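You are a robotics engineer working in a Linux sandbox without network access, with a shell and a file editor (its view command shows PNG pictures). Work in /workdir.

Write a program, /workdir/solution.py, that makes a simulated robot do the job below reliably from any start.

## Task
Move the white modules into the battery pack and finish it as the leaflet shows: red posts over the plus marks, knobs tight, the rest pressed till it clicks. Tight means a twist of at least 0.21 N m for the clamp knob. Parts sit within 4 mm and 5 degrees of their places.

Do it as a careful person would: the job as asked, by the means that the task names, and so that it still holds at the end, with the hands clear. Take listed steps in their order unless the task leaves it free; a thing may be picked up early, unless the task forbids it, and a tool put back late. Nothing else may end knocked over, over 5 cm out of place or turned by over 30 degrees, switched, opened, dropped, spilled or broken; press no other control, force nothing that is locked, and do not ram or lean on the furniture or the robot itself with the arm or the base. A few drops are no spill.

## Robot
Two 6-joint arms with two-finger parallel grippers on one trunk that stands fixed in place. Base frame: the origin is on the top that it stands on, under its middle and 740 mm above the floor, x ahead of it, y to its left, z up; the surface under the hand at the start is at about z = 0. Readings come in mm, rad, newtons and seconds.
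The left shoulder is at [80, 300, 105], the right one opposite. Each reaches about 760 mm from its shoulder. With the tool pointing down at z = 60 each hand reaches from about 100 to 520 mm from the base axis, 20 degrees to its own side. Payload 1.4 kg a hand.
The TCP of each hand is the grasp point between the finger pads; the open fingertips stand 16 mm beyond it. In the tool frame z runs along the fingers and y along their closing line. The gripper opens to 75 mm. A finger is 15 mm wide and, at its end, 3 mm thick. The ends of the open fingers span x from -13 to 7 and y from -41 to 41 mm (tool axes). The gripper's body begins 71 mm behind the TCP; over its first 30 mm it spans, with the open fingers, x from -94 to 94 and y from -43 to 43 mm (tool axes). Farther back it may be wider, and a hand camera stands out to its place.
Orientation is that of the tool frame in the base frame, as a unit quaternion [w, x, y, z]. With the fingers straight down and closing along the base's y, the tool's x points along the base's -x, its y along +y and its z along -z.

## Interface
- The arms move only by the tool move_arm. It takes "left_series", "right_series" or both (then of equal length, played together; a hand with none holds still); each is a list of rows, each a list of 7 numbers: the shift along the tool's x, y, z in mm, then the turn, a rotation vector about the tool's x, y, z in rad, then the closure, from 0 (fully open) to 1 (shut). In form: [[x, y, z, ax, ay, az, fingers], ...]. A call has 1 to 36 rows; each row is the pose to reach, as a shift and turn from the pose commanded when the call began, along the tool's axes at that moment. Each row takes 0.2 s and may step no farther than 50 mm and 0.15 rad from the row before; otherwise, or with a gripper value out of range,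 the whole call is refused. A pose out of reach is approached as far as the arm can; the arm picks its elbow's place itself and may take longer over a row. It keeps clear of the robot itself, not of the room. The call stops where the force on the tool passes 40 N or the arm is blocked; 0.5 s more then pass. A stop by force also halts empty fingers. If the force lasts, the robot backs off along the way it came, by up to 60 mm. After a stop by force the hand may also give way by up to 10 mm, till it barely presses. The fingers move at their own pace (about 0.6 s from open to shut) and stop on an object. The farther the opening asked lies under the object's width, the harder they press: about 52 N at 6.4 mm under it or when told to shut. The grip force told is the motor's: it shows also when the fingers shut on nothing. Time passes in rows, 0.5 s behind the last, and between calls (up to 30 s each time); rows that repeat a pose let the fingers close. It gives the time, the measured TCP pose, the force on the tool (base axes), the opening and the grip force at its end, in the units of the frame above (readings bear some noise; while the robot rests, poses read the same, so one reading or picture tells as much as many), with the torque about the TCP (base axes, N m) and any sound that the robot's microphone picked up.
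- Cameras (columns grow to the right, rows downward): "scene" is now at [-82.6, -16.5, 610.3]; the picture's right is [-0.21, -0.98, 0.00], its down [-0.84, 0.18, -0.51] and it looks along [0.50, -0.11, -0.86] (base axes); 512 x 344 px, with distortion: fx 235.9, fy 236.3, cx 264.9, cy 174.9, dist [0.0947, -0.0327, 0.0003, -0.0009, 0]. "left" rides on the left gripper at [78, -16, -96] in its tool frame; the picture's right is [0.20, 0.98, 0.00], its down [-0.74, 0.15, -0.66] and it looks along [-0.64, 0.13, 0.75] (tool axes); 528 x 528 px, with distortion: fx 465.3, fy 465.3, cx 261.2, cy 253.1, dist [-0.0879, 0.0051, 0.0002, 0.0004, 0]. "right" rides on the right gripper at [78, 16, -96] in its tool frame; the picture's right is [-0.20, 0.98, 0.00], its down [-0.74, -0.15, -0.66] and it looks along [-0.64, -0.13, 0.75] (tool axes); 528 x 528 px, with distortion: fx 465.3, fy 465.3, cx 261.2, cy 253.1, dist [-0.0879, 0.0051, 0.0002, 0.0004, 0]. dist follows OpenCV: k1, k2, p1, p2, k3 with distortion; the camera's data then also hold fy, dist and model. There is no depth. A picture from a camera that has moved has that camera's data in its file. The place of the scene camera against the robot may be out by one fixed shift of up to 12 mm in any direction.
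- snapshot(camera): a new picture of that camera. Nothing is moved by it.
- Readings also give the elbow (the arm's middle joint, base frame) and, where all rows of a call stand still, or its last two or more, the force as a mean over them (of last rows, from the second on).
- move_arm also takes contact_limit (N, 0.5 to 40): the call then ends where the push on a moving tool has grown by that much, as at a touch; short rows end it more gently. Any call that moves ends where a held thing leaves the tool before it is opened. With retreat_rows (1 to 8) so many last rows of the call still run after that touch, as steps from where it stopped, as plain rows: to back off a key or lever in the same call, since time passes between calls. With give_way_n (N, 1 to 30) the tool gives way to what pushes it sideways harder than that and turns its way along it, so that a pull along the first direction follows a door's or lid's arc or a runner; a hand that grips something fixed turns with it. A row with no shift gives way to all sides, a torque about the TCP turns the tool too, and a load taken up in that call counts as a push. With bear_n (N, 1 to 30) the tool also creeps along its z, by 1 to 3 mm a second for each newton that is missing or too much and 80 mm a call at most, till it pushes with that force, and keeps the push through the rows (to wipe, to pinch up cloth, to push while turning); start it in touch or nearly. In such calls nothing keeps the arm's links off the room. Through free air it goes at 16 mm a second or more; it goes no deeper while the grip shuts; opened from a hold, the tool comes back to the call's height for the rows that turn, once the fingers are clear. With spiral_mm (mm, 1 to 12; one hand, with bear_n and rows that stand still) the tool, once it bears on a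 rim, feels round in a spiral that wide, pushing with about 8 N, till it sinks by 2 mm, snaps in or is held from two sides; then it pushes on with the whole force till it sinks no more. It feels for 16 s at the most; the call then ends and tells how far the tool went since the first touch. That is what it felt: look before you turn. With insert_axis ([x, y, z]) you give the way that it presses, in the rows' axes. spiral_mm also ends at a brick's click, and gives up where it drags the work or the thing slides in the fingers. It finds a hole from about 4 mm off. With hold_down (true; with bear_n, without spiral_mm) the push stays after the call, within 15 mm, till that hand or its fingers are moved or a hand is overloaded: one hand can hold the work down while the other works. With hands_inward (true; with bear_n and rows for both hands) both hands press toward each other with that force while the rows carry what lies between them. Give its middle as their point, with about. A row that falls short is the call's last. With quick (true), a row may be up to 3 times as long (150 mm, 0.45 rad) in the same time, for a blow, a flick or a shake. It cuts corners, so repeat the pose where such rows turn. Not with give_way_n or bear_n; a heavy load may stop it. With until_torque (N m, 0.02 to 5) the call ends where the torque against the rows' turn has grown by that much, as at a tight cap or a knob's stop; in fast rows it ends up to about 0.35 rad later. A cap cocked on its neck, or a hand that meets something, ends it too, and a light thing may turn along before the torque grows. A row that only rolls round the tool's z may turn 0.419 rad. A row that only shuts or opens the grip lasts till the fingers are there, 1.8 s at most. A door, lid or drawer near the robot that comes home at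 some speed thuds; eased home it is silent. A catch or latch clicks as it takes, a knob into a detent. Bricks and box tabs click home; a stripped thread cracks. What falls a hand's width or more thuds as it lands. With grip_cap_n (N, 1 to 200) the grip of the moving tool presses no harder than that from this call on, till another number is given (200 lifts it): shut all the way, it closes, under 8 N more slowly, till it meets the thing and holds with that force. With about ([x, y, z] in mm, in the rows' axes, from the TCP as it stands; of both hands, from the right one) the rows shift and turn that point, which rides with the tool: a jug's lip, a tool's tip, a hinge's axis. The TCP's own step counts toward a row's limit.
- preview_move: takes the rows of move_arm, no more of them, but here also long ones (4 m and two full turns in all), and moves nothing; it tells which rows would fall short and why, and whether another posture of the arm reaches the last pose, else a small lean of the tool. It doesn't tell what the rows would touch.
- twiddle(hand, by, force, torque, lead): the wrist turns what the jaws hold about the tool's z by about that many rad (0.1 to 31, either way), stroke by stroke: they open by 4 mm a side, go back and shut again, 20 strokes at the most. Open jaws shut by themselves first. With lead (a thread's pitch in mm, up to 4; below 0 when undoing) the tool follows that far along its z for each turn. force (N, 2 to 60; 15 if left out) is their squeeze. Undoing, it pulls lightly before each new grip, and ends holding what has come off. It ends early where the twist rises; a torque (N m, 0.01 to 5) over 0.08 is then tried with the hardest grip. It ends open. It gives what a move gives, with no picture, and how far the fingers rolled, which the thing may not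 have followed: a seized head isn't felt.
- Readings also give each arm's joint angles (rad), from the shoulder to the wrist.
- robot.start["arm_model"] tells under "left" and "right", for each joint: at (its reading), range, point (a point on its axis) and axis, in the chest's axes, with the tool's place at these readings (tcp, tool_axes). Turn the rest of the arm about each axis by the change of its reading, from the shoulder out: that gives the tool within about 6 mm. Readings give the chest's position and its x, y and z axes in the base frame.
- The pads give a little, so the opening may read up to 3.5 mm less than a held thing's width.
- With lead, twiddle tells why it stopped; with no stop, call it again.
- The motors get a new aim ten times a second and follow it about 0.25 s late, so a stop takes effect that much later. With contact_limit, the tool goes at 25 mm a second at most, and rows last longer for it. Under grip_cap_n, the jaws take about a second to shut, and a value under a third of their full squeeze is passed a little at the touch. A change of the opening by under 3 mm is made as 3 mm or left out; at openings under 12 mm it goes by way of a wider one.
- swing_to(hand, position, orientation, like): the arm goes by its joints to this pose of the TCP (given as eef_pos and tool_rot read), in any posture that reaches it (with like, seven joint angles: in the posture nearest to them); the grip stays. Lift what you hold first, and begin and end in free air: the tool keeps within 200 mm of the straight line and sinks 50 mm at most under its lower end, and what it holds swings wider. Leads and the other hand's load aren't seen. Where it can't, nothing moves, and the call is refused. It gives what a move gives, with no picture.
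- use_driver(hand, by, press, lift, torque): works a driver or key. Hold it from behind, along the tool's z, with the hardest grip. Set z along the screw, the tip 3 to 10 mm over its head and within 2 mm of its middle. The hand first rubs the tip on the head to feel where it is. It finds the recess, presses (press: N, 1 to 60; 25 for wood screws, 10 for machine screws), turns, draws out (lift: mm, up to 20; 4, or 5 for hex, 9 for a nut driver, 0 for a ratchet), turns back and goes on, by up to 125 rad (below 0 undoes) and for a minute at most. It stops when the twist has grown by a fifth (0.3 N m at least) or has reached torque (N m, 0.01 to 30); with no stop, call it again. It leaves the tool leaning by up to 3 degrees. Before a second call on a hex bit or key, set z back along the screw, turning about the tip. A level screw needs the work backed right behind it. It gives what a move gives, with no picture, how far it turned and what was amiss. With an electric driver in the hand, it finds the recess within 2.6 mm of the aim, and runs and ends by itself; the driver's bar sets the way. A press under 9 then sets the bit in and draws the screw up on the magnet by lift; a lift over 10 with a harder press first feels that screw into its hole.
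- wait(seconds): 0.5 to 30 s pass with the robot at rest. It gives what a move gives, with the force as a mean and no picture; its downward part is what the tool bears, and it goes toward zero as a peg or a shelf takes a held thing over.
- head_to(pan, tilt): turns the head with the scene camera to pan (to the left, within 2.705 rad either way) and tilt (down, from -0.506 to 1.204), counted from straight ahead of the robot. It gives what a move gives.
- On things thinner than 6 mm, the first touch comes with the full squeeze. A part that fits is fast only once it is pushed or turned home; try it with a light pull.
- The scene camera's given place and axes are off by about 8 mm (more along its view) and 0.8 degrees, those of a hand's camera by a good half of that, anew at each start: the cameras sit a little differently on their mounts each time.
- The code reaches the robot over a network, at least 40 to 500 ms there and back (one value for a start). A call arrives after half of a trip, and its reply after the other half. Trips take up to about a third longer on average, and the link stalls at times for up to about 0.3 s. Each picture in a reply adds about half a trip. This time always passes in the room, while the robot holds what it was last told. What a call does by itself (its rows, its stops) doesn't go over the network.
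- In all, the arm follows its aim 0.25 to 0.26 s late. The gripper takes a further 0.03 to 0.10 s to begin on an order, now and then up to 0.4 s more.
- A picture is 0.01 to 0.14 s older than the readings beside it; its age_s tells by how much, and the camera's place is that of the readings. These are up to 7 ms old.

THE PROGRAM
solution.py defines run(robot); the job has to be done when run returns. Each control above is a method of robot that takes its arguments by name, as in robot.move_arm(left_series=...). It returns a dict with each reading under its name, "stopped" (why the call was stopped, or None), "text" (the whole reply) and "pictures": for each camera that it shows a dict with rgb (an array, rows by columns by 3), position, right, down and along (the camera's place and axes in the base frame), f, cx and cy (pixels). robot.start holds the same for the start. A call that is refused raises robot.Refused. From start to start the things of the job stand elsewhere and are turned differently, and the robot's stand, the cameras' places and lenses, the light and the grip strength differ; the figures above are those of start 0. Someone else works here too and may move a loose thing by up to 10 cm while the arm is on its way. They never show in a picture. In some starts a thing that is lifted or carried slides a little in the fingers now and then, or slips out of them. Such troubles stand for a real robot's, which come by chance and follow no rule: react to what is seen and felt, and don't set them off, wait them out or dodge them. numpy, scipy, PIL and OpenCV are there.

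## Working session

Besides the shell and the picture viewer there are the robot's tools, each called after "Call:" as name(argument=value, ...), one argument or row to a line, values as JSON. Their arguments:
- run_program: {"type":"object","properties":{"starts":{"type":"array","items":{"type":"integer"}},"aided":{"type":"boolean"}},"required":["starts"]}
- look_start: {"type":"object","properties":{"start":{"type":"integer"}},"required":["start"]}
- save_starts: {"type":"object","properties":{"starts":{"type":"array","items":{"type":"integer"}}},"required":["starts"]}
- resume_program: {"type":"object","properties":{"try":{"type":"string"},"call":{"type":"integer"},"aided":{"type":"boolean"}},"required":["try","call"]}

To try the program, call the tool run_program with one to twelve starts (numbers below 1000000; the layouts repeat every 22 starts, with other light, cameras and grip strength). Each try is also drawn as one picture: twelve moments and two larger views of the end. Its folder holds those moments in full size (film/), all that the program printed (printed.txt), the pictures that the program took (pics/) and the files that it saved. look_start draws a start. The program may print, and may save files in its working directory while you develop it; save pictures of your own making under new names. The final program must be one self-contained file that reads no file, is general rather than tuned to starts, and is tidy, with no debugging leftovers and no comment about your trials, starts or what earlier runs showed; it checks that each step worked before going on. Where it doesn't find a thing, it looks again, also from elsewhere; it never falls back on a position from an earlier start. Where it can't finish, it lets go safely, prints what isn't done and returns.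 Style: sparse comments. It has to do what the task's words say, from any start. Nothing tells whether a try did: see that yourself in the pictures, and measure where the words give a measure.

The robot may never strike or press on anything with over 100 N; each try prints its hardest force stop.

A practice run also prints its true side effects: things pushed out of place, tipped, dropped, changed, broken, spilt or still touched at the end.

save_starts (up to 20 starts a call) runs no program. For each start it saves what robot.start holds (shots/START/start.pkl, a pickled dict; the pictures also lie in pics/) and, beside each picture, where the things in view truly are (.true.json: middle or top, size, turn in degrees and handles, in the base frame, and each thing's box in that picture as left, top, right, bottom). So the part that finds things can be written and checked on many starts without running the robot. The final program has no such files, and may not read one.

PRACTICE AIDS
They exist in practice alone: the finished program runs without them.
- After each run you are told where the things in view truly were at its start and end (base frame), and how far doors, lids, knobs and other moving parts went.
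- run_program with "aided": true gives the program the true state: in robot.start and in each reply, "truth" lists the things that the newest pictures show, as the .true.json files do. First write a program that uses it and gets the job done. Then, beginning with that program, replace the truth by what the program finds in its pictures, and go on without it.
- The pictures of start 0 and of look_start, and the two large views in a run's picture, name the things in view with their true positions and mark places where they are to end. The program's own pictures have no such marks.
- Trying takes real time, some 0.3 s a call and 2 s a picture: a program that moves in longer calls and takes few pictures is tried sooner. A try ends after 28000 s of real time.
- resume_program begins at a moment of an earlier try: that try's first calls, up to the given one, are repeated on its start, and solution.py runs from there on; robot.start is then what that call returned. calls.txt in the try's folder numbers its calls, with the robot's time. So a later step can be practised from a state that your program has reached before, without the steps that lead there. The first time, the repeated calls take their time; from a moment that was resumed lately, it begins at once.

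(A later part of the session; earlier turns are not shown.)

```bash
cd /workdir; cat src/a_base.py src/b_shapes.py src/c_models.py
```

```text
import functools
import math
import numpy as np
import cv2
from scipy.spatial import ConvexHull
from scipy.spatial.transform import Rotation

HANDS = ("left", "right")
SIDE = {"left": 1.0, "right": -1.0}
DEG = math.pi / 180


def rot(v):
    return cv2.Rodrigues(np.asarray(v, float).reshape(3, 1))[0]


def rotvec(R):
    return Rotation.from_matrix(R).as_rotvec()


def rx(a):
    c, s = math.cos(a), math.sin(a)
    return np.array([[1, 0, 0], [0, c, -s], [0, s, c]])


def ry(a):
    c, s = math.cos(a), math.sin(a)
    return np.array([[c, 0, s], [0, 1, 0], [-s, 0, c]])


def rz(a):
    c, s = math.cos(a), math.sin(a)
    return np.array([[c, -s, 0], [s, c, 0], [0, 0, 1]])


def pose(p=(0, 0, 0), R=None):
    T = np.eye(4)
    T[:3, 3] = p
    if R is not None:
        T[:3, :3] = R
    return T


def flat(x, y, yaw, z=0.0):
    return pose((x, y, z), rz(yaw))


def inv(T):
    return pose(-T[:3, :3].T @ T[:3, 3], T[:3, :3].T)


def apply(T, P):
    return np.asarray(P, float) @ T[:3, :3].T + T[:3, 3]


def shifted(T, d):
    return pose(T[:3, 3] + d, T[:3, :3])


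def yaw_of(T):
    return math.atan2(T[1, 0] - T[0, 1], T[0, 0] + T[1, 1])


def wrap(a, period=2 * math.pi):
    return (a + period / 2) % period - period / 2


def unit(v):
    v = np.asarray(v, float)
    return v / (np.linalg.norm(v) + 1e-12)


def angle_between(A, B):
    return math.acos(min(1.0, max(-1.0, (np.trace(A[:3, :3].T @ B[:3, :3]) - 1) / 2)))


def blend(A, B, s):
    return pose(A[:3, 3] + s * (B[:3, 3] - A[:3, 3]), A[:3, :3] @ rot(s * rotvec(A[:3, :3].T @ B[:3, :3])))


def cross_matrix(v):
    return np.array([[0, -v[2], v[1]], [v[2], 0, -v[0]], [-v[1], v[0], 0]])


def nudged(T, d):
    """T shifted by d[:3] and turned about its own origin by d[3:], both in the outer frame's axes."""
    return pose(T[:3, 3] + d[:3], rot(d[3:]) @ T[:3, :3])


def difference(A, B):
    return np.concatenate([A[:3, 3] - B[:3, 3], rotvec(A[:3, :3] @ B[:3, :3].T)])


def lever(r):
    """Carries a shift and turn over to a point r farther on."""
    M = np.eye(6)
    M[:3, 3:] = -cross_matrix(r)
    return M


def both_turned(R):
    return np.kron(np.eye(2), R[:3, :3])


def spread(shift, turn):
    return np.concatenate([np.broadcast_to(shift, 3), np.broadcast_to(turn, 3) * DEG])


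def from_quat(q):
    return Rotation.from_quat([q[1], q[2], q[3], q[0]]).as_matrix()


def to_quat(R):
    x, y, z, w = Rotation.from_matrix(R).as_quat()
    return [float(w), float(x), float(y), float(z)]


# Arm kinematics. Joints: pan, shoulder, elbow, wrist pitch, wrist yaw, roll; signs as for the right arm.

UPPER, FORE, FORE_BEND, WRIST = 264.0, math.hypot(245, 60), math.atan2(60, 245), 74.0
TOOL = np.array([44.0, 0.0, 166.3])
Q_LOW = np.array([-2.58, -1.535, 0.035, -1.535, -1.535, -2.059])
Q_HIGH = np.array([2.58, 2.059, 3.054, 1.535, 1.535, 2.059])
LINK_MASSES = ((1, (0, 0, 132), 1.47), (2, (-54, 0, 121), 0.98), (3, (-40, 0, 55), 0.47), (4, (0, 0, 35), 0.4),
               (5, (5, 0, 85), 0.65))


def arm_foot(hand):
    return np.array([60.0, 300.0 * SIDE[hand], 0.0])


def joints_of(hand, read):
    s = -SIDE[hand]
    return np.array([s * read[0], read[1], read[3], read[4], s * (read[5] - math.pi / 2), s * read[6]])


def joints_as_read(hand, q):
    s = -SIDE[hand]
    return [float(v) for v in (s * q[0], q[1], 0, q[2], q[3], s * q[4] + math.pi / 2, s * q[5])]


def chain(hand, q):
    """The frames of the six joints and of the tool."""
    steps = (pose(arm_foot(hand) + (0, 0, 105), rz(q[0])), pose((20, 0, 0), ry(q[1])), pose((0, 0, UPPER), ry(q[2])),
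             pose((-60, 0, 245), ry(q[3])), pose((0, 0, WRIST), rx(q[4])), pose((0, 0, 0), rz(q[5])), pose(TOOL))
    frames, T = [], np.eye(4)
    for step in steps:
        T = T @ step
        frames.append(T)
    return frames


def fk(hand, q):
    return chain(hand, q)[-1]


def jacobian(frames):
    axes = np.array([F[:3, k] for F, k in zip(frames, (2, 1, 1, 1, 0, 2))])
    return np.hstack([np.cross(axes, frames[-1][:3, 3] - np.array([F[:3, 3] for F in frames[:6]])), axes]).T


def torque_of(frames, point, force):
    """The joint torques (N m) of a force on the tool."""
    return jacobian(frames).T @ np.concatenate([force, np.cross(point - frames[-1][:3, 3], force)]) / 1000


def own_weight(frames):
    J, torque = jacobian(frames), np.zeros(6)
    for k, centre, mass in LINK_MASSES:
        r, f = apply(frames[k], centre) - frames[-1][:3, 3], -9.81e-3 * mass
        torque[:k + 1] += f * (J[2] + r[1] * J[3] - r[0] * J[4])[:k + 1]
    return torque


def ik(hand, T, offset=0.0):
    """Joint angles, less an offset, for tool poses, and how far (rad) they stay inside the arm's limits."""
    R = T[..., :3, :3]
    x, y, z = np.moveaxis(T[..., :3, 3] - R @ TOOL - arm_foot(hand), -1, 0)
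    pan = np.arctan2(y, x)
    c, s = np.cos(pan)[..., None], np.sin(pan)[..., None]
    ahead, aside = c * R[..., 0, :] + s * R[..., 1, :], c * R[..., 1, :] - s * R[..., 0, :]
    pitch = np.arctan2(ahead[..., 2], R[..., 2, 2]) % (2 * math.pi)
    r, h = np.hypot(x, y) - 20 - WRIST * np.sin(pitch), z - 105 - WRIST * np.cos(pitch)
    span = (r * r + h * h - UPPER ** 2 - FORE ** 2) / (2 * UPPER * FORE)
    bend = np.arccos(np.clip(span, -1, 1))
    shoulder = np.arctan2(r, h) - np.arctan2(FORE * np.sin(bend), UPPER + FORE * np.cos(bend))
    elbow = bend + FORE_BEND
    q = np.stack([pan, shoulder, elbow, pitch - shoulder - elbow, -np.arcsin(np.clip(aside[..., 2], -1, 1)),
                  np.arctan2(aside[..., 0], aside[..., 1])], -1) - offset
    stretch = 0.5 * (bend - 0.3) - np.maximum(span - 1, 0)
    return q, np.minimum(np.minimum(q - Q_LOW, Q_HIGH - q).min(-1), stretch)


def down(yaw, lean=0.0):
    """Tool axes for fingers pointing down, the camera behind them looking toward yaw, the tips leaning that way."""
    return rz(yaw) @ ry(math.pi - lean)


# Shapes: unions of convex solids, each lofted through rings of corners.

# name: hue (deg), its half width, least and most saturation, least and most brightness (the table's is 1)
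COLOURS = {
    "any": (0, 180, 0, 9, 0, 9),
    "table": (141, 10, 0.21, 0.46, 0.3, 1.7),
    "sky": (158, 8, 0.62, 2.5, 0.55, 2.0),
    "orange": (-41, 13, 0.55, 2.5, 0.4, 1.9),
    "red": (3, 10, 0.5, 2.5, 0.4, 1.6),
    "green": (-159, 17, 0.48, 2.5, 0.25, 1.4),
    "brass": (-78, 10, 0.38, 1.2, 0.45, 1.9),
    "copper": (-36, 14, 0.28, 1.0, 0.35, 1.9),
    "white": (0, 180, 0, 0.09, 0.65, 3.0),
    "paper": (0, 180, 0, 0.17, 0.9, 3.0),
    "steel": (0, 180, 0, 0.08, 0.65, 3.0),
    "shiny": (0, 180, 0, 0.18, 0.25, 3.0),
    "dark": (0, 180, 0, 0.17, 0.0, 0.75),
}
COLOUR_NAMES = list(COLOURS)
ANY, TABLE = 0, 1
METALS = [COLOUR_NAMES.index(name) for name in ("brass", "copper")]
SHADE = np.array([{"dark": -1, "white": 1, "steel": 1}.get(name, 0) for name in COLOURS])


class Solid:
    def __init__(self, rings, colour, rims=True, ribs=True, edges=True, bulk=True):
        """rims, ribs: whether the creases along and across the rings show; bulk: whether things can run into it."""
        rings = np.asarray(rings, float)
        m, n = rings.shape[:2]
        self.corners = rings.reshape(-1, 3)
        self.colour, self.bulk = COLOUR_NAMES.index(colour), bulk
        k = np.arange(n)
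        nxt = (k + 1) % n
        sides = np.cross(rings[1:, nxt] - rings[:-1], rings[1:] - rings[:-1, nxt]).reshape(-1, 3)
        ends = [np.cross(r, r[nxt]).sum(0) for r in (rings[0], rings[-1])]
        normals = np.vstack([sides, ends])
        normals /= np.linalg.norm(normals, axis=1, keepdims=True)
        on = np.vstack([rings[:-1].reshape(-1, 3), rings[0, 0], rings[-1, 0]])
        normals *= np.sign(np.sum(normals * (on - self.corners.mean(0)), axis=1, keepdims=True))
        self.planes = np.column_stack([normals, np.sum(normals * on, axis=1)])
        low, top, rows = (m - 1) * n, (m - 1) * n + 1, []
        thin = np.linalg.norm(rings[-1, 0] - rings[0, 0]) < 0.2
        for j in range(m - 1 if thin else 0, m):
            rows += [(j * n + i, j * n + nxt[i], (j - 1) * n + i if j else low, j * n + i if j < m - 1 else top, rims)
                     for i in k]
        for j in range(0 if thin else m - 1):
            rows += [(j * n + i, (j + 1) * n + i, j * n + (i - 1) % n, j * n + i, ribs) for i in k]
        self.wires = np.array(rows, int)[:, :2]
        self.edges = np.array(rows if edges else [], int).reshape(-1, 5)

    def moved(self, T):
        self.corners = apply(T, self.corners)
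        normals = self.planes[:, :3] @ T[:3, :3].T
        self.planes = np.column_stack([normals, self.planes[:, 3] + normals @ T[:3, 3]])
        return self


def oblong(x0, x1, y0, y1, z, cut=0.0):
    if cut:
        return [(x0 + cut, y0, z), (x1 - cut, y0, z), (x1, y0 + cut, z), (x1, y1 - cut, z),
                (x1 - cut, y1, z), (x0 + cut, y1, z), (x0, y1 - cut, z), (x0, y0 + cut, z)]
    return [(x0, y0, z), (x1, y0, z), (x1, y1, z), (x0, y1, z)]


def box(x, y, hx, hy, z0, z1, colour, bevel=0.0, **kw):
    rings = [oblong(x - hx, x + hx, y - hy, y + hy, z) for z in (z0, z1 - bevel)]
    if bevel:
        rings.append(oblong(x - hx + bevel, x + hx - bevel, y - hy + bevel, y + hy - bevel, z1))
    return Solid(rings, colour, **kw)


def pillow(x, y, hx, hy, z0, z1, colour, radius, **kw):
    c = 0.586 * radius
    rings = [oblong(x - hx + i, x + hx - i, y - hy + i, y + hy - i, z, c - 0.586 * i)
             for z, i in ((z0, c), (z0 + c, 0), (z1 - c, 0), (z1, c))]
    return Solid(rings, colour, rims=False, ribs=False, **kw)


def turned(x, y, profile, colour, n=16, **kw):
    a = np.arange(n) * 2 * math.pi / n
    grow = 1.0 if n < 12 else 2 / (1 + math.cos(math.pi / n))
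    rings = [np.column_stack([x + grow * r * np.cos(a), y + grow * r * np.sin(a), z + 0 * a]) for r, z in profile]
    return Solid(rings, colour, **{"ribs": False, **kw})


def mark(x, y, hx, hy, z, colour):
    return box(x, y, hx, hy, z - 0.05, z + 0.05, colour, bulk=False)


def dot(x, y, r, z, colour):
    return turned(x, y, ((r, z - 0.05), (r, z + 0.05)), colour, bulk=False)


def socket(x, y, hx, hy, wall, z0, z1, colour, bevel=1.5):
    walls = []
    for s in (-1, 1):
        for outer, inner in (((x + s * hx, y, 0, hy), (-s * wall, 0)), ((x, y + s * hy, hx, 0), (0, -s * wall))):
            cx, cy, ax, ay = outer
            rings = []
            for z, part in ((z0, 1.0), (z1 - bevel, 1.0), (z1, 1 - bevel / wall)):
                xs = sorted((cx - ax, cx + ax + part * inner[0]))
                ys = sorted((cy - ay, cy + ay + part * inner[1]))
                rings.append(oblong(*xs, *ys, z))
            walls.append(Solid(rings, colour))
    return walls


class Shape:
    def __init__(self, solids):
        self.solids = solids
        corner_at = np.cumsum([0] + [len(s.corners) for s in solids])
        face_at = np.cumsum([0] + [len(s.planes) for s in solids])
        self.corners = np.vstack([s.corners for s in solids])
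        self.planes = np.vstack([s.planes for s in solids])
        self.solid_of_face = np.repeat(np.arange(len(solids)), np.diff(face_at))
        self.edges = np.vstack([s.edges + (c, c, f, f, 0) for s, c, f in zip(solids, corner_at, face_at)])
        self.colours = np.array([s.colour for s in solids])
        self.low, self.high = self.corners.min(0), self.corners.max(0)
        self.middle = (self.low + self.high) / 2
        self.radius = float(np.linalg.norm(self.corners - self.middle, axis=1).max())
        self.hull = self.corners[ConvexHull(self.corners).vertices]

    def cast(self, eye, rays):
        """For rays from eye (shape's frame): the inverse depth of the first hit, 0 for a miss, and its solid."""
        den = self.planes[:, 3] - self.planes[:, :3] @ eye
        den[np.abs(den) < 1e-3] = 1e-3
        slopes = (self.planes[:, :3] / den[:, None]).astype(np.float32)
        rays = rays.astype(np.float32)
        front = den < 0
        ids, first = np.unique(self.solid_of_face[front], return_index=True)
        back = ~front & np.isin(self.solid_of_face, ids)
        if not len(ids):
            return np.zeros(len(rays)), np.zeros(len(rays), int)
        enter = np.minimum.reduceat(slopes[front] @ rays.T, first)
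        leave = np.maximum.reduceat(slopes[back] @ rays.T, np.unique(self.solid_of_face[back], return_index=True)[1])
        enter[enter < np.maximum(leave, 0)] = 0
        best = enter.argmax(0)
        return enter[best, np.arange(len(rays))], ids[best]

    def body(self):
        """Points along the edges of the bulky solids, these solids' planes, and where each solid's planes begin."""
        solids, points = [s for s in self.solids if s.bulk], []
        for solid in solids:
            for a, b in solid.corners[solid.wires]:
                points.append(np.linspace(a, b, int(np.linalg.norm(b - a) / 7) + 2))
        points = np.vstack(points)
        points = points[np.unique(np.round(points / 1.5), axis=0, return_index=True)[1]]
        return points, np.vstack([s.planes for s in solids]), np.cumsum([0] + [len(s.planes) for s in solids[:-1]])

    def distance(self, P, most):
        """At most the distance from the nearest of these points; below 0 for one inside."""
        P = P[np.all((P > self.low - most) & (P < self.high + most), axis=1)]
        if not len(P):
            return most
        _, planes, first = self.body
        return min(most, np.maximum.reduceat(planes[:, :3] @ P.T - planes[:, 3:], first).min())


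def gap_between(a, A, b, B, most):
    if np.linalg.norm(apply(A, a.middle) - apply(B, b.middle)) > a.radius + b.radius + most:
        return most
    M = inv(A) @ B
    hull = apply(M, b.hull)
    if np.any(hull.min(0) > a.high + most) or np.any(hull.max(0) < a.low - most):
        return most
    return min(a.distance(apply(M, b.body[0]), most), b.distance(apply(inv(M), a.body[0]), most))


# The robot. A finger, in the tool's frame: height, least and greatest x, inner and outer face.

FINGER = ((16.0, -5.7, 6.0, 0.0, 2.9), (-11.4, -30.3, 6.2, 0.85, 7.7), (-52.0, -53.5, 6.3, 2.0, 24.5),
          (-71.0, -94.0, 8.0, 2.0, 25.0))
ARM_BOXES = ([(5, 46, 44, -105, 35)], [(0, 32, 38, -30, 295)], [(-25, 58, 40, -36, 110), (-55, 34, 34, 110, 278)],
             [(0, 38, 38, -30, 105)], [(0, 36, 36, -30, 30)], [(0, 36, 36, 0, 70)], [(0, 98, 66, -125, -66), (-20, 30, 42, -66, 16)])
LINKS, BERTHS = ([Shape([box(x, 0, hx + more, hy + more, z0 - more, z1 + more, "any", edges=False) for x, hx, hy, z0, z1 in boxes])
                  for boxes in ARM_BOXES[:count]] for count, more in ((6, 0), (7, 20)))
TRUNK = Shape([turned(0, 0, ((58, 0), (58, 14)), "any", edges=False), box(0, 0, 36, 36, 0, 40, "any", edges=False),
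               Solid([oblong(-26, 26, -26, 26, 0), oblong(-186, -134, -26, 26, 560)], "any", edges=False)] +
              [s for y in (-300, 300) for s in (box(60, y, 40, 104, 0, 5, "any", edges=False),
                                                box(60, y, 40, 40, 0, 135, "any", edges=False))])


CASING = Shape([box(-42, 0, 54, 66, -105, -66, "any"), box(52, 0, 46, 42, -125, -70, "any")])


def finger_solids(gap):
    solids = []
    for s in (-1, 1):
        rings = [oblong(x0, x1, *sorted((s * (gap / 2 + i), s * (gap / 2 + o))), z) for z, x0, x1, i, o in FINGER]
        solids += [Solid(rings[k:k + 2], "dark", rims=False, ribs=False, edges=k < 2) for k in range(3)]
    return solids


@functools.lru_cache(32)
def fingers_shape(gap):
    return Shape(finger_solids(gap))


@functools.lru_cache(8)
def gripper_shape(gap):
    return Shape([box(-42, 0, 54, 75, -100, -63, "dark", edges=False)] + finger_solids(gap))


# The parts, upright, with the origin in the middle of the foot.

BAY, POST, STUD, FLOOR = 66.0, 43.0, 160.0, 10.0
BOTH = (-1, 1)


def ramp(x0, x1, y0, y1, z0, z1, bevel, inset, colour):
    rings = [oblong(x0, x1, y0, y1, z0), oblong(x0, x1, y0, y1, z1 - bevel),
             oblong(*(np.array([x0, x1, y0, y1]) + bevel * np.array(inset)), z1)]
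    return Solid(rings, colour)


def chassis_solids():
    solids = [box(0, -24, 175.6, 89.5, FLOOR - 0.1, FLOOR, "steel"), box(0, -24, 175, 89, 0, FLOOR - 0.2, "any", edges=False)]
    for s in BOTH:
        solids += [ramp(-146.0, 146.0, 58.5, 65.5, FLOOR, 27.5, 2.0, (0, 0, 1, 0), "dark"),
                   ramp(139.7, 146.8, -58.5, 58.5, FLOOR, 38.0, 2.0, (1, 0, 0, 0), "dark"),
                   turned(STUD, 0, ((6, FLOOR), (6, 67)), "shiny"), turned(STUD, 0, ((3, 67), (3, 83), (2, 84)), "shiny")]
        solids += [ramp(k * BAY - 7.25, k * BAY + 7.25, 48.4, 59.0, FLOOR, 28.0, 2.5, (1, -1, 1, 0), "dark") for k in range(-2, 3)]
        solids += [mark((k - 1.5) * BAY, 36, 11, 2.75, FLOOR, "dark" if k % 2 else "red") for k in range(4)]
        solids += [mark((k - 1.5) * BAY, 36, 2.75, 11, FLOOR, "red") for k in (0, 2)]
        if s < 0:
            for solid in solids[2:]:
                solid.moved(flat(0, 0, math.pi))
    return solids + socket(-75, -94, 25.55, 9.57, 5, FLOOR, 21.2, "dark") + socket(75, -94, 20.55, 12.55, 5, FLOOR, 21.2, "orange")


def module_solids():
    solids = [Solid([oblong(-25 + i, 25 - i, -58 + i, 58 - i, z, 0.8) for z, i in ((0, 1.5), (5, 0.3))], "dark", False, False),
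              pillow(0, 0, 25, 58, 4.5, 57, "white", 1.5)]
    for s, colour in ((1, "red"), (-1, "dark")):
        solids += [mark(0, s * 43.3, 21, 11.2, 57, colour), turned(0, s * POST, ((9, 57), (9, 59.5)), colour, n=12),
                   turned(0, s * POST, ((4, 59.5), (4, 70.3), (2.5, 72)), "copper", n=12, rims=False)]
    return solids


def spacer_solids(ribbed=True):
    ribs = [box(0, k * 11.2, 6.7, 2.46, 0, 55.2, "dark", bulk=k % 2 == 0) for k in range(-4, 5) if ribbed]
    return [box(0, 0, 4.55 if ribbed else 6.7, 47.2, 0, 55.2, "dark"), box(0, 0, 6.7, 11, 55.2, 82.1, "dark", 1.5)] + ribs


def frame_solids():
    return [solid for s in BOTH for solid in (box(0, s * 21, 144, 6, 0, 8, "brass"), box(s * 160, 0, 16, 27, 0, 8, "brass"),
                                              dot(s * STUD, 0, 4.1, 8, "any"))]


def knob_solids():
    return [turned(0, 0, ((7.5, 0), (7.5, 16)), "any"), turned(0, 0, ((15.1, 16), (15.1, 30)), "sky", n=10), dot(0, 0, 3.45, 30, "any")]


def link_solids():
    return [pillow(0, 0, 44, 9.9, 0, 18, "orange", 1.3)] + [dot(s * BAY / 2, 0, 6.1, 18, "dark") for s in BOTH]


def cap_solids(colour):
    return [turned(0, 0, ((10, 0), (10, 19), (8, 21)), colour)]


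def monitor_solids():
    return [box(0, 0, 20, 4, 0, 11, "dark"), pillow(0, 0, 28.2, 10.9, 9.3, 49.2, "green", 2.2),
            mark(0, 31.2, 23, 8.2, 10.9, "white").moved(pose(R=rx(math.pi / 2)))]


def plug_solids():
    return [box(0, 0, 15, 7, 0, 11, "dark"), pillow(0, 0, 21.05, 12.9, 9.4, 27.4, "orange", 2.2), box(0, 0, 12, 5.7, 27, 41, "orange"),
            pillow(0, 0, 24, 8.4, 39.5, 53.7, "orange", 3.5)]


def stand_solids():
    return [box(0, 0, 84.2, 26, 0, 4, "steel")] + socket(-44, 0, 26.5, 10.5, 5, 4, 16, "steel") + \
        socket(44, 0, 21.6, 13.5, 5, 4, 16, "steel")


def rack_solids():
    return [box(0, 0, 105, 40, 0, 6, "steel")] + [box(k * 44 + s * 9.9, 0, 1.7, 30, 6, 21.6, "shiny") for k in range(-2, 3) for s in BOTH]


def rest_solids():
    return [box(s * 100, 0, 6, 36, 0, 14, "steel") for s in BOTH] + [box(0, 0, 100, 8, 0, 4, "steel")]


def leaflet_solids():
    return [Solid([oblong(-218, 218, -2, 170, 0), oblong(-218, 218, 105, 170, 280)], "any", edges=False)]


def lying(shape, R):
    """The pose in which a shape, turned by R, rests on the table with its middle over the origin."""
    middle = R @ shape.middle
    return pose((-middle[0], -middle[1], -(shape.corners @ R[2]).min()), R)


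class Grasp:
    def __init__(self, T, width, cost=0.0):
        self.T, self.width, self.cost = T, width, cost


def pinches(point, across, width, leans, toward=(0, 0, -1), cost=0.0):
    """Grasps that close along across, with the ends of the pads on point, coming in along toward, leant by these degrees."""
    grasps = []
    for y in (unit(across), -unit(across)):
        for lean in leans:
            z = rot(y * lean * DEG) @ toward
            grasps.append(Grasp(pose(point - 10 * z, np.column_stack([np.cross(y, z), y, z])), width, cost))
    return grasps


def fan(most, step):
    return np.arange(-most, most + 1, step)


def all_round(z, width, count, first, leans):
    turns = (first + np.arange(count) / count) * math.pi
    return [g for a in turns for g in pinches((0, 0, z), (math.cos(a), math.sin(a), 0), width, leans)]


X, Y, Z = np.eye(3)


def frame_grasps():
    """Those near the middle, from which the camera sees a hole, cost least."""
    grasps = [g for x in fan(66, 22) for a in fan(32, 8) for g in pinches((x, 0, 7.3 + abs(a) / 12), Y, 54, [a], cost=abs(x) / 45)]
    for grasp in grasps:
        holes = apply(inv(grasp.T), [(s * STUD, 0, 8) for s in BOTH]) - (78, 0, -96)
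        grasp.cost += 2.5 * (np.min(holes[:, 0] / holes[:, 2]) < -1.65)
    return grasps


class Kind:
    def __init__(self, name, solids, count, colour, anchor, period, rests=((0, 0),), mass=0.0, grasps=()):
        """colour, anchor: a patch by which it is spotted; period: of its symmetry about z; rests: its turns about x and y."""
        self.name, self.shape, self.count, self.mass = name, Shape(solids), count, mass
        self.colour, self.anchor, self.period = colour, np.array(anchor, float), period * DEG
        self.rests = [lying(self.shape, rx(a * DEG) @ ry(b * DEG)) for a, b in rests]
        self.grasps = list(grasps)


CHASSIS = Kind("chassis", chassis_solids(), 1, "orange", (75, -94, 20), 360)
MODULE = Kind("module", module_solids(), 4, "red", (0, 43, 57), 360, mass=0.42, grasps=pinches((0, 0, 41), X, 50, fan(50, 10)))
SPACER = Kind("cooling spacer", spacer_solids(), 5, "dark", (0, 0, 50), 180, mass=0.04,
              grasps=pinches((0, 0, 70), X, 13.4, fan(40, 10)))
FRAME = Kind("clamp frame", frame_solids(), 1, "brass", (0, 0, 8), 180, mass=0.15, grasps=frame_grasps())
KNOB = Kind("clamp knob", knob_solids(), 2, "sky", (0, 0, 26), 36, mass=0.02, grasps=all_round(26, 28.7, 5, 0.1, fan(36, 12)))
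LINK = Kind("busbar link", link_solids(), 3, "orange", (0, 0, 14), 180, mass=0.04, grasps=pinches((0, 0, 15), Y, 19.8, fan(40, 10)))
CAP_GRASPS = all_round(16, 20, 6, 0, fan(36, 12))
RED_CAP = Kind("red cap", cap_solids("red"), 1, "red", (0, 0, 14), 1, mass=0.01, grasps=CAP_GRASPS)
BLACK_CAP = Kind("black cap", cap_solids("dark"), 1, "dark", (0, 0, 12), 1, mass=0.01, grasps=CAP_GRASPS)
MONITOR = Kind("cell monitor", monitor_solids(), 1, "green", (0, 0, 30), 360, ((-90, 0),), mass=0.04,
               grasps=pinches((0, 0, 32), X, 56.4, fan(120, 6)) + pinches((0, 0, 39), Y, 21.8, fan(30, 10)))
PLUG = Kind("service plug", plug_solids(), 1, "orange", (0, 0, 30), 180, ((-90, 0),), mass=0.04,
            grasps=pinches((0, 0, 21), X, 42.1, fan(120, 6)) + pinches((0, 0, 46.5), Y, 16.8, fan(30, 10)))
STAND = Kind("plug stand", stand_solids(), 1, "steel", (0, 0, 4), 360)
RACK = Kind("spacer rack", rack_solids(), 1, "steel", (0, 0, 6), 180)
SLOTS = [pose((k * 44, 0, 6)) for k in range(-2, 3)]
FULL_RACK = Kind("full rack", rack_solids() + [s.moved(T) for T in SLOTS for s in spacer_solids(False)], 1, "dark", (0, 0, 45), 180)
REST = Kind("frame rest", rest_solids(), 1, "steel", (0, 0, 6), 180)
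LEAFLET = Kind("leaflet", leaflet_solids(), 1, "white", (0, 0, 0), 360)
KINDS = (CHASSIS, FRAME, MODULE, LINK, PLUG, MONITOR, STAND, KNOB, RED_CAP, FULL_RACK, RACK, SPACER, REST, BLACK_CAP, LEAFLET)
```

```bash
cd /workdir; cat src/d_view.py src/e_world.py
```

```text
# Pictures, and the edges that a shape shows in them.

TABLE_RGB = np.array([94.0, 125.0, 155.0])


def lookup(img, uv):
    uv = np.asarray(uv, np.float32)
    grid = uv.reshape(-1, 2)
    pad = -len(grid) % 256
    grid = np.vstack([grid, np.zeros((pad + 256 * (not len(grid)), 2), np.float32)]).reshape(-1, 256, 2)
    out = cv2.remap(img, grid, None, cv2.INTER_LINEAR, borderMode=cv2.BORDER_REPLICATE)
    return out.reshape(-1, *img.shape[2:])[:uv.size // 2].reshape(*uv.shape[:-1], *img.shape[2:])


def table_colour(rgb):
    """The median colour of the blue top and the share of the picture that it fills."""
    c = rgb[::4, ::4].reshape(-1, 3).astype(float) + 10
    u, v = np.log(c[:, 0] / c[:, 1]), np.log(c[:, 2] / c[:, 1])
    blue = (v - u > 0.3) & (u > -0.75) & (u < -0.08) & (v > 0.05) & (c[:, 1] > 55)
    return (np.median(c[blue], axis=0) - 10, blue.mean()) if blue.sum() > 50 else (TABLE_RGB, 0.0)


class View:
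    def __init__(self, picture, table=None):
        rgb = np.ascontiguousarray(picture["rgb"], np.uint8)
        self.h, self.w = rgb.shape[:2]
        self.f = np.array([picture["f"], picture.get("fy", picture["f"])], float)
        self.c = np.array([picture["cx"], picture["cy"]], float)
        self.K = np.array([[self.f[0], 0, self.c[0]], [0, self.f[1], self.c[1]], [0, 0, 1]])
        dist = np.asarray(picture.get("dist", np.zeros(5)), float)
        mx, my = cv2.initUndistortRectifyMap(self.K, dist, None, self.K, (self.w, self.h), cv2.CV_32FC1)
        self.valid = ((mx > 1) & (my > 1) & (mx < self.w - 2) & (my < self.h - 2)).astype(np.float32)
        self.valid[[0, 1, -2, -1]] = self.valid[:, [0, 1, -2, -1]] = 0
        gain = (TABLE_RGB / (table_colour(rgb)[0] if table is None else table)).astype(np.float32)
        self.rgb = cv2.remap(rgb.astype(np.float32), mx, my, cv2.INTER_CUBIC, borderMode=cv2.BORDER_REPLICATE) * gain
        c = np.maximum(cv2.GaussianBlur(self.rgb, (0, 0), 0.6), 0) + 10
        u, v = np.log(c[..., 0] / c[..., 1]), np.log(c[..., 2] / c[..., 1])
        burnt = cv2.remap(rgb.min(2), mx, my, cv2.INTER_LINEAR) > 235
        self.glare = 0.7 * (cv2.remap(rgb[..., :2].min(2), mx, my, cv2.INTER_LINEAR) > 225).astype(np.float32)
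        self.hue, self.sat = np.degrees(np.arctan2(v, u)), np.where(burnt, 0, np.hypot(u, v))
        self.light = np.log(c.mean(2) / (TABLE_RGB.mean() + 10))
        axes = np.column_stack([picture["right"], picture["down"], picture["along"]])
        left, _, right = np.linalg.svd(axes)
        self.told = pose(picture["position"], left @ right)
        self.maps = {}

    def like(self, colour):
        """How well each pixel fits a colour, from 0 to 1."""
        colour = COLOUR_NAMES[colour] if not isinstance(colour, str) else colour
        if colour not in self.maps:
            hue, spread, s0, s1, l0, l1 = COLOURS[colour]
            s1 = s1 + 0.5 * np.clip(0.7 - np.exp(self.light), 0, 0.25) * (colour == "dark")
            off = np.maximum(np.abs((self.hue - hue + 180) % 360 - 180) - spread, 0) / 7
            pale = np.maximum(np.maximum(s0 - self.sat, self.sat - s1), 0) / (0.035 + 0.15 * s0)
            dim = np.maximum(np.maximum(math.log(l0 + 0.01) - self.light, self.light - math.log(l1)), 0) / 0.18
            self.maps[colour] = np.exp(-0.5 * (off ** 2 + pale ** 2 + dim ** 2)).astype(np.float32)
        return self.maps[colour]

    def likes(self, colours, uv):
        out = np.ones(uv.shape[:-1], np.float32)
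        for c in np.unique(colours):
            if c != ANY:
                out[colours == c] = lookup(np.maximum(self.like(c), self.glare) if c in METALS else self.like(c), uv[colours == c])
        return out

    def project(self, P):
        return P[..., :2] / np.maximum(P[..., 2:], 1.0) * self.f + self.c

    def rays(self, uv):
        uv = np.asarray(uv, float)
        return np.concatenate([(uv - self.c) / self.f, np.ones(uv.shape[:-1] + (1,))], -1)

    def on_level(self, camera, uv, z):
        d = self.rays(uv) @ camera[:3, :3].T
        return camera[:3, 3] + d * ((z - camera[2, 3]) / np.minimum(d[..., 2:], -0.02))


def cast(rays, camera, scene):
    """Inverse depth, colour and index of what rays (camera's frame) hit in scene, a list of (shape, pose)."""
    near = np.maximum(-(rays @ camera[2, :3]) / max(camera[2, 3], 1.0), 0)
    colour = np.where(near > 1 / 1100, TABLE, ANY)
    which = np.full(len(rays), -1)
    lengths = np.linalg.norm(rays, axis=1)
    for k, (shape, T) in enumerate(scene):
        M = inv(T) @ camera
        to = (shape.middle - M[:3, 3]) @ M[:3, :3]
        gap = to @ to - shape.radius ** 2
        rows = np.flatnonzero(rays @ to > math.sqrt(gap) * lengths) if gap > 0 else np.arange(len(rays))
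        if len(rows):
            w, solid = shape.cast(M[:3, 3], rays[rows] @ M[:3, :3].T)
            hit = w > near[rows]
            rows = rows[hit]
            near[rows], colour[rows], which[rows] = w[hit], shape.colours[solid[hit]], k
    return near, colour, which


class Edges:
    """Points on the edges that scene[index] shows, with their normals in the picture and the colours beside them."""

    def __init__(self, view, camera, scene, index, step=4.0, most=700, border=0):
        shape, T = scene[index]
        M = inv(camera) @ T
        front = shape.planes[:, :3] @ inv(M)[:3, 3] > shape.planes[:, 3]
        a, b, f1, f2, crease = shape.edges.T
        P = apply(M, shape.corners)
        ids = np.flatnonzero(((front[f1] != front[f2]) | (front[f1] & (crease > 0))) & (np.maximum(P[a, 2], P[b, 2]) > 30))
        A, B = P[a[ids]], P[b[ids]]
        za, zb = np.maximum(A[:, 2], 30), np.maximum(B[:, 2], 30)
        t0, t1 = (za - A[:, 2]) / (zb - A[:, 2] + 1e-9), 1 - (zb - B[:, 2]) / (za - B[:, 2] + 1e-9)
        count = np.linalg.norm(view.project(A + t1[:, None] * (B - A)) - view.project(A + t0[:, None] * (B - A)), axis=1) / step
        count = np.where(count > 0.35, np.clip(np.round(count), 1, 400), 0).astype(int)
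        k = np.repeat(np.arange(len(ids)), count)
        s = (np.arange(count.sum()) - (np.cumsum(count) - count)[k] + 0.5) / count[k]
        edge, t = ids[k], t0[k] + (t1 - t0)[k] * s * za[k] / (s * za[k] + (1 - s) * zb[k])
        along = P[b[edge]] - P[a[edge]]
        Q = P[a[edge]] + t[:, None] * along
        uv = view.project(Q)
        d = view.project(Q + 1e-3 * along) - uv
        normal = np.column_stack([-d[:, 1], d[:, 0]]) / (np.linalg.norm(d, axis=1, keepdims=True) + 1e-12)
        keep = (Q[:, 2] > 30) & (uv.min(1) > -border) & (uv[:, 0] < view.w + border) & (uv[:, 1] < view.h + border)
        keep = np.flatnonzero(keep if border else keep & (lookup(view.valid, uv) > 0.99))
        edge, t, Q, uv, normal = edge[keep], t[keep], Q[keep], uv[keep], normal[keep]

        reach = np.array([0, -0.7, 0.7, -2.2, 2.2])[:, None, None]
        near, colour, which = (v.reshape(5, -1) for v in cast(view.rays(uv + reach * normal).reshape(-1, 3), camera, scene))
        own = 1 / Q[:, 2]
        kink = np.abs(near[1] + near[2] - 2 * own) * view.f[0] / (0.7 * own)
        keep = (near[0] < 1 / (Q[:, 2] - 0.3)) & ((which[1] == index) | (which[2] == index))
        keep &= (near[3:].max(0) < 1 / (Q[:, 2] - 4)) | np.all((which[3:] == index) | (near[3:] < own), axis=0)
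        keep &= (colour[1] != colour[2]) | (kink > 0.5)
        keep &= (colour[3] != colour[4]) | (colour[1] == colour[2])
        keep &= (colour[1] == colour[3]) & (colour[2] == colour[4])
        keep = np.flatnonzero(keep)
        self.thinned = max(1.0, len(keep) / most)
        keep = keep[(np.arange(min(most, len(keep))) * self.thinned).astype(int)]
        self.edge, self.t, self.uv, self.normal = edge[keep], t[keep], uv[keep], normal[keep]
        self.points = apply(inv(M), Q[keep])
        self.left, self.right = colour[3, keep], colour[4, keep]
        self.telling = self.left != self.right
        self.length = step * self.thinned

    def __len__(self):
        return len(self.t)

    def search(self, view, reach, keep=3):
        """The likeliest places of each edge along its normal, and how well they fit."""
        s = np.arange(-reach - 3, reach + 3.1, 0.5)
        line = self.uv[:, None] + s[None, :, None] * self.normal[:, None]
        aside = 1.2 * self.normal[:, None, ::-1] * (1, -1)
        rgb = (lookup(view.rgb, line) + lookup(view.rgb, line + aside) + lookup(view.rgb, line - aside)) / 3
        grad = np.linalg.norm(rgb[:, 7:-1 - 2] + rgb[:, 6:-2 - 2] - rgb[:, 4:-4 - 2] - rgb[:, 3:-5 - 2], axis=2) / 3
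        line, s = line[:, 5:-5], s[6:-6]
        level = rgb[:, 6:-6].mean(2)
        before, here, after = grad[:, :-2], grad[:, 1:-1], grad[:, 2:]
        line = line[:, 1:-1]
        off = 2.5 * self.normal[:, None]
        score = (view.likes(self.left, line - off) + 0.02) * (view.likes(self.right, line + off) + 0.02)
        rising = np.sign(rgb[:, 8:-4].sum(2) - rgb[:, 4:-8].sum(2))
        score[rising * (SHADE[self.right] - SHADE[self.left])[:, None] == -2] = 0
        floor = (2.5 + 0.04 * level) ** 2
        score = score * here ** 2 / (here ** 2 + floor * np.where(self.telling, 4, 1)[:, None])
        score *= (here >= before) & (here > after) & (lookup(view.valid, line) > 0.99)
        place = s + 0.25 * np.clip((after - before) / np.maximum(2 * here - before - after, 1e-6), -1, 1)
        best = np.argsort(-score, axis=1)[:, :keep]
        self.found, self.score = np.take_along_axis(place, best, 1), np.take_along_axis(score, best, 1)
        self.score[~self.telling] *= 0.5
        return self

    def errors(self, view, M, sigma):
        """The points in the camera's frame at pose M, how far each lies off its found edge, and its weight."""
        Q = apply(M, self.points)
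        r = self.found - np.sum((view.project(Q) - self.uv) * self.normal, axis=1)[:, None]
        w = self.score * np.exp(-0.5 * (r / sigma) ** 2)
        total = w.sum(1)
        return Q, (w * r).sum(1) / (total + 1e-9), total / (total + 0.15)

    def jacobian(self, view, Q, about=0.0):
        """Derivatives of the errors by a shift and a turn of the points, in the camera's frame."""
        g = self.normal * view.f / Q[:, 2:]
        g = np.column_stack([g, -np.sum(g * Q[:, :2], axis=1) / Q[:, 2]])
        return np.hstack([g, np.cross(Q - about, g)])

    def agreement(self, view, uv, gap=2.5):
        """How well the colours beside the edges fit if these stand at uv (edges by guesses by 2), for each guess."""
        k = self.telling
        off = gap * self.normal[k][:, None]
        fit = view.likes(self.left[k], uv[k] - off) * view.likes(self.right[k], uv[k] + off)
        swapped = view.likes(self.left[k], uv[k] + off) * view.likes(self.right[k], uv[k] - off)
        inside = lookup(view.valid, uv[k])
        return ((fit - 0.7 * swapped * fit) * inside).sum(0) / (0.5 * inside.sum(0) + 0.5 * k.sum() + 1e-6)


# What is believed about the arms' errors, the cameras and the things: one Kalman filter.

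TOLD_MOUNT = {"left": pose((78.3, -16.15, -95.4), rot((-0.5997, -0.4876, 1.3035))),
              "right": pose((78.1, 16.2, -97.9), rot((-0.5147, -0.6328, 1.6893)))}
OFFSET, FLEX, PLAY, BASE, SLACK, MOUNT = (slice(6 * k, 6 * k + 6) for k in range(6))
ARM_MEAN = np.concatenate([np.zeros(6), np.array([0, 0.04, -0.04, 0.42, 0.55, 0]) * DEG,
                           np.array([-0.18, -0.05, 0, -0.07, -0.13, -0.09]) * DEG, spread((0, 0, -1.3), (0, -1, 0)), np.zeros(12)])
ARM_SD = np.concatenate([np.array([0.7, 0.7, 0.7, 2.4, 1.6, 3.2]) * DEG, np.array([0, 0.05, 0.06, 0.15, 0.15, 0]) * DEG,
                         np.full(6, 0.06 * DEG), spread((9, 4, 2.5), (0.4, 0.5, 0)), spread(0.35, 0.09), spread(3.5, 0.3)])
ON_TABLE = spread((60, 60, 0.15), (0.1, 0.1, 15))
LYING = spread((60, 60, 0.8), (2.5, 2.5, 15))


class Thing:
    def __init__(self, kind, T, at):
        self.kind, self.shape, self.T, self.at = kind, kind.shape, T, at
        self.hand, self.width = None, 0.0
        self.loose = kind.mass > 0

    def __repr__(self):
        return self.kind.name


class Posture:
    """An arm as it is read: its joints, the way each moved last, the finger gap and the force that it exerts."""

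    def __init__(self, hand):
        self.hand, self.q, self.way, self.gap, self.push = hand, np.zeros(6), np.zeros(6), 75.0, np.zeros(6)
        self.held = None
        self.seen_at = None

    def weight(self, frames):
        torque = own_weight(frames)
        if self.held:
            centre = apply(frames[-1] @ self.held.T, self.held.shape.middle)
            torque = torque + torque_of(frames, centre, np.array([0, 0, -9.81 * self.held.kind.mass]))
        return torque


class World:
    def __init__(self):
        self.arms = {hand: Posture(hand) for hand in HANDS}
        self.at = {"left": slice(0, 36), "right": slice(36, 72), "scene": slice(72, 78)}
        self.x = np.concatenate([ARM_MEAN, ARM_MEAN, np.zeros(6)])
        self.x[self.at["right"]][MOUNT][2] = 2.5
        self.P = np.diag(np.concatenate([ARM_SD, ARM_SD, spread(10, 0.7)]) ** 2)
        self.head, self.things, self.spare = None, [], []
        self.rng = np.random.default_rng(0)

    def all(self, kind):
        return [thing for thing in self.things if thing.kind is kind]

    def add(self, kind, T, sd, like=None):
        if not self.spare:
            self.spare.append(slice(len(self.P), len(self.P) + 6))
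            self.P = np.pad(self.P, (0, 6))
        thing = Thing(kind, T, self.spare.pop())
        self.things.append(thing)
        self.define(thing, T, sd, like)
        return thing

    def remove(self, thing):
        self.things.remove(thing)
        self.spare.append(thing.at)

    def define(self, thing, T, sd, like=None):
        """Sets a thing's pose anew; like, a pose and its derivatives, is what it stands or hangs on."""
        thing.T = T
        J = np.zeros((6, len(self.P)))
        if like is not None:
            J[:, :like[1].shape[1]] = lever(T[:3, 3] - like[0][:3, 3]) @ like[1]
        JP = J @ self.P
        self.P[thing.at], self.P[:, thing.at] = JP, JP.T
        self.P[thing.at, thing.at] = JP @ J.T + np.diag(sd ** 2)

    def loosen(self, at, sd, arm=np.zeros(3)):
        self.P[at, at] += lever(arm) @ np.diag(sd ** 2) @ lever(arm).T

    def attach(self, thing, hand, grasp):
        """Hands a thing over to the fingers, which centre it and square it up as they shut."""
        (T, JT), (W, JW) = self.tool(hand, True), self.place(thing)
        kept = np.array([1, 0, 1, 0, 1, 0])
        off = kept * difference(inv(T) @ W @ grasp.T, np.eye(4))
        J = kept[:, None] * (both_turned(T).T @ (lever(T[:3, 3] - W[:3, 3]) @ JW - JT))
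        thing.hand, thing.width, self.arms[hand].held = hand, grasp.width, thing
        self.define(thing, nudged(np.eye(4), off) @ inv(grasp.T), np.zeros(6), (np.eye(4), J))
        self.loosen(thing.at, spread((0.6, 0.4, 0.6), (0.7, 1.5, 0.7)), thing.T[:3, 3])

    def detach(self, thing, T, sd, like):
        self.arms[thing.hand].held, thing.hand = None, None
        self.define(thing, T, sd, like)

    def arm_pose(self, hand, q, way, derivatives=False):
        x, arm = self.x[self.at[hand]], self.arms[hand]
        weight = arm.weight(chain(hand, q)) - arm.push
        frames = chain(hand, q + x[OFFSET] + x[FLEX] * weight + x[PLAY] * way)
        foot = pose(arm_foot(hand))
        base = nudged(foot, x[BASE]) @ inv(foot)
        T = nudged(base @ frames[-1], x[SLACK])
        if not derivatives:
            return T
        J, joints = np.zeros((6, len(self.P))), both_turned(base) @ jacobian(frames)
        J[:, self.at[hand]][:, :30] = np.hstack([joints, joints * weight, joints * way, lever(T[:3, 3] - foot[:3, 3]), np.eye(6)])
        return T, J

    def tool(self, hand, derivatives=False):
        return self.arm_pose(hand, self.arms[hand].q, self.arms[hand].way, derivatives)

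    def joints_for(self, hand, T, way=np.zeros(6), near=None):
        """The readings at which the tool truly stands at T."""
        q = ik(hand, T)[0] if near is None else near
        for _ in range(3 if near is None else 2):
            q = ik(hand, T @ inv(self.arm_pose(hand, q, way)) @ fk(hand, q))[0]
        return q

    def riding(self, hand, local, at):
        T, J = self.tool(hand, True)
        J = lever(T[:3, :3] @ local[:3, 3]) @ J
        J[:, at] += both_turned(T)
        return T @ local, J

    def mount(self, hand):
        return nudged(TOLD_MOUNT[hand], self.x[self.at[hand]][MOUNT])

    def camera(self, eye):
        if eye in HANDS:
            return self.riding(eye, self.mount(eye), slice(self.at[eye].stop - 6, self.at[eye].stop))
        J = np.zeros((6, len(self.P)))
        J[:, self.at[eye]] = np.eye(6)
        return nudged(self.head, self.x[self.at[eye]]), J

    def place(self, thing):
        if thing.hand:
            return self.riding(thing.hand, thing.T, thing.at)
        J = np.zeros((6, len(self.P)))
        J[:, thing.at] = np.eye(6)
        return thing.T, J

    def where(self, thing):
        return self.tool(thing.hand) @ thing.T if thing.hand else thing.T

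    def robot_parts(self, eye=None):
        parts = [(TRUNK, np.eye(4))]
        for hand, arm in self.arms.items():
            parts.append((gripper_shape(round(arm.gap, 1)), self.tool(hand)))
            if hand != eye:
                parts += list(zip(LINKS, chain(hand, arm.q + self.x[self.at[hand]][OFFSET])))
        return parts

    def scene(self, eye):
        return [(thing.shape, self.where(thing)) for thing in self.things] + self.robot_parts(eye)

    def aim(self, eye, view):
        """Takes in where a camera stood for a picture."""
        if eye in HANDS:
            arm = self.arms[eye]
            arm.q = ik(eye, view.told @ inv(TOLD_MOUNT[eye]))[0]
            moved = 9.0 if arm.seen_at is None else np.abs(arm.q - arm.seen_at).max()
            keep, arm.seen_at = math.exp(-moved / 0.5 - 0.1 * (moved > 0.002)), arm.q
            at = slice(self.at[eye].start + SLACK.start, self.at[eye].start + SLACK.stop)
            self.x[at] *= keep
            self.P[at] *= keep
            self.P[:, at] *= keep
            self.loosen(at, ARM_SD[SLACK] * math.sqrt(1 - keep ** 2))
        else:
            if self.head is not None:
                self.loosen(self.at[eye], spread(8, 0.7) * angle_between(self.head, view.told))
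            self.head = view.told

    def state(self):
        return self.x.copy(), [thing.T for thing in self.things]

    def set_state(self, state, change=None):
        self.x = state[0].copy() if change is None else state[0] + change[:len(self.x)]
        for thing, T in zip(self.things, state[1]):
            thing.T = T if change is None else nudged(T, change[thing.at])

    def relative(self, eye, thing):
        """The pose of a thing (None: the eye's own gripper) in a camera's frame, and its derivatives."""
        C, JC = self.camera(eye)
        T, JT = self.place(thing) if thing else self.tool(eye, True)
        return C, inv(C) @ T, both_turned(C).T @ (JT - lever(T[:3, 3] - C[:3, 3]) @ JC)

    def sweep(self, view, edges, M, S):
        """The best change of pose M, of covariance S, by the colours beside the edges."""
        Q = apply(M, edges.points)
        values, vectors = np.linalg.eigh(S)
        L = vectors * np.sqrt(np.maximum(values, 0))
        moves = L[:3].T + np.cross(L[3:].T, (Q - M[:3, 3])[:, None])
        B = (moves[..., :2] - moves[..., 2:] * (Q[:, :2] / Q[:, 2:])[:, None]) * view.f / Q[:, None, 2:]
        values, vectors = np.linalg.eigh(np.einsum("nji,nki->jk", B, B) / len(B))
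        pixels = np.sqrt(np.maximum(values, 1e-9))
        if pixels.max() < 1.8 or edges.telling.sum() < 6:
            return np.zeros(6), min(pixels.max(), 6.0)
        B = np.einsum("nji,jk->nik", B, vectors).astype(np.float32)
        guesses = self.rng.normal(size=(int(np.clip(20 * np.prod(np.maximum(1, pixels / 2.5)), 150, 5000)), 6)) * 1.3
        guesses[0] = 0
        size = np.clip(0.12 * np.ptp(edges.uv, axis=0).min(), 1.5, 4.5)
        for gap, jitter in ((size, 3.0), (min(size, 3.0), 1.5), (min(size, 2.5), 0.0)):
            uv = edges.uv[:, None].astype(np.float32) + (B @ guesses.T.astype(np.float32)).transpose(0, 2, 1)
            best = guesses[np.argsort(0.004 * np.sum(guesses ** 2, axis=1) - edges.agreement(view, uv, gap))[:20]]
            guesses = np.vstack([best, np.repeat(best, 15, 0) + self.rng.normal(size=(300, 6)) * np.minimum(jitter / pixels, 0.5)])
        return L @ vectors @ best[0], 2.5

    def fit(self, eye, view, thing, near=None, least=0.45, gate=30.0):
        """Fits a thing's edges in a picture and takes the result in; gives the share that fit, None if too little shows."""
        start, change = self.state(), np.zeros(len(self.P))
        index = self.things.index(thing) if thing else len(self.things) + 1 + (eye == "right") * (1 + len(LINKS))
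        floor = np.diag((spread(0.12, 0.08) if eye in HANDS else spread(1.5, 0.8)) ** 2)
        C, M, H = self.relative(eye, thing)
        S = H @ self.P @ H.T + floor
        edges = Edges(view, C, self.scene(eye), index, step=5 if eye in HANDS else 2.5, most=220)
        if len(edges) < 8:
            return None
        searched = S
        if near is not None:
            N = both_turned(C).T @ np.diag(near ** -2.0) @ both_turned(C)
            searched = np.linalg.inv(np.linalg.inv(S) + N)
        offset, doubt = self.sweep(view, edges, M, searched)
        for sigma in (doubt, 1.2, 0.7) if doubt > 1.5 else (1.3, 0.7):
            pull = np.linalg.solve(S, offset)
            change = self.P @ H.T @ pull
            self.set_state(start, change)
            C, M, H = self.relative(eye, thing)
            S, base = H @ self.P @ H.T + floor, H @ change
            edges = Edges(view, C, self.scene(eye), index, step=3.5 if eye in HANDS else 2, most=500)
            if len(edges) < 8:
                self.set_state(start)
                return None
            edges.search(view, math.ceil(2 * sigma + 1.5))
            offset = base + floor @ pull
            for wide in (1.5, 1, 1):
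                moved = nudged(M, offset - base)
                Q, r, w = edges.errors(view, moved, wide * sigma)
                if thing is None:
                    w = w * (edges.points[:, 2] > -42) * edges.telling
                J = edges.jacobian(view, Q, moved[:3, 3])
                weighted = J.T * w * min(1, edges.length / 25) / (0.3 + 0.3 * sigma) ** 2
                A = weighted @ J
                offset = S @ np.linalg.solve(np.eye(6) + A @ S, A @ offset + weighted @ r)
        pull = np.linalg.solve(S, offset)
        counted = np.where(edges.telling, 1.0, 0.3) * (True if thing else edges.points[:, 2] > -42)
        share = float(counted @ w / (counted.sum() + 2))
        self.last_fit = dict(edges=edges, w=w, M=moved, surprise=float(pull @ offset), share=share)
        if share < least or pull @ offset > gate:
            self.set_state(start)
            return min(share, 0.99 * least)
        PH = self.P @ H.T
        self.set_state(start, PH @ pull)
        self.P -= PH @ np.linalg.solve(np.eye(6) + A @ S, A) @ PH.T
        self.P = (self.P + self.P.T) / 2
        return share
```

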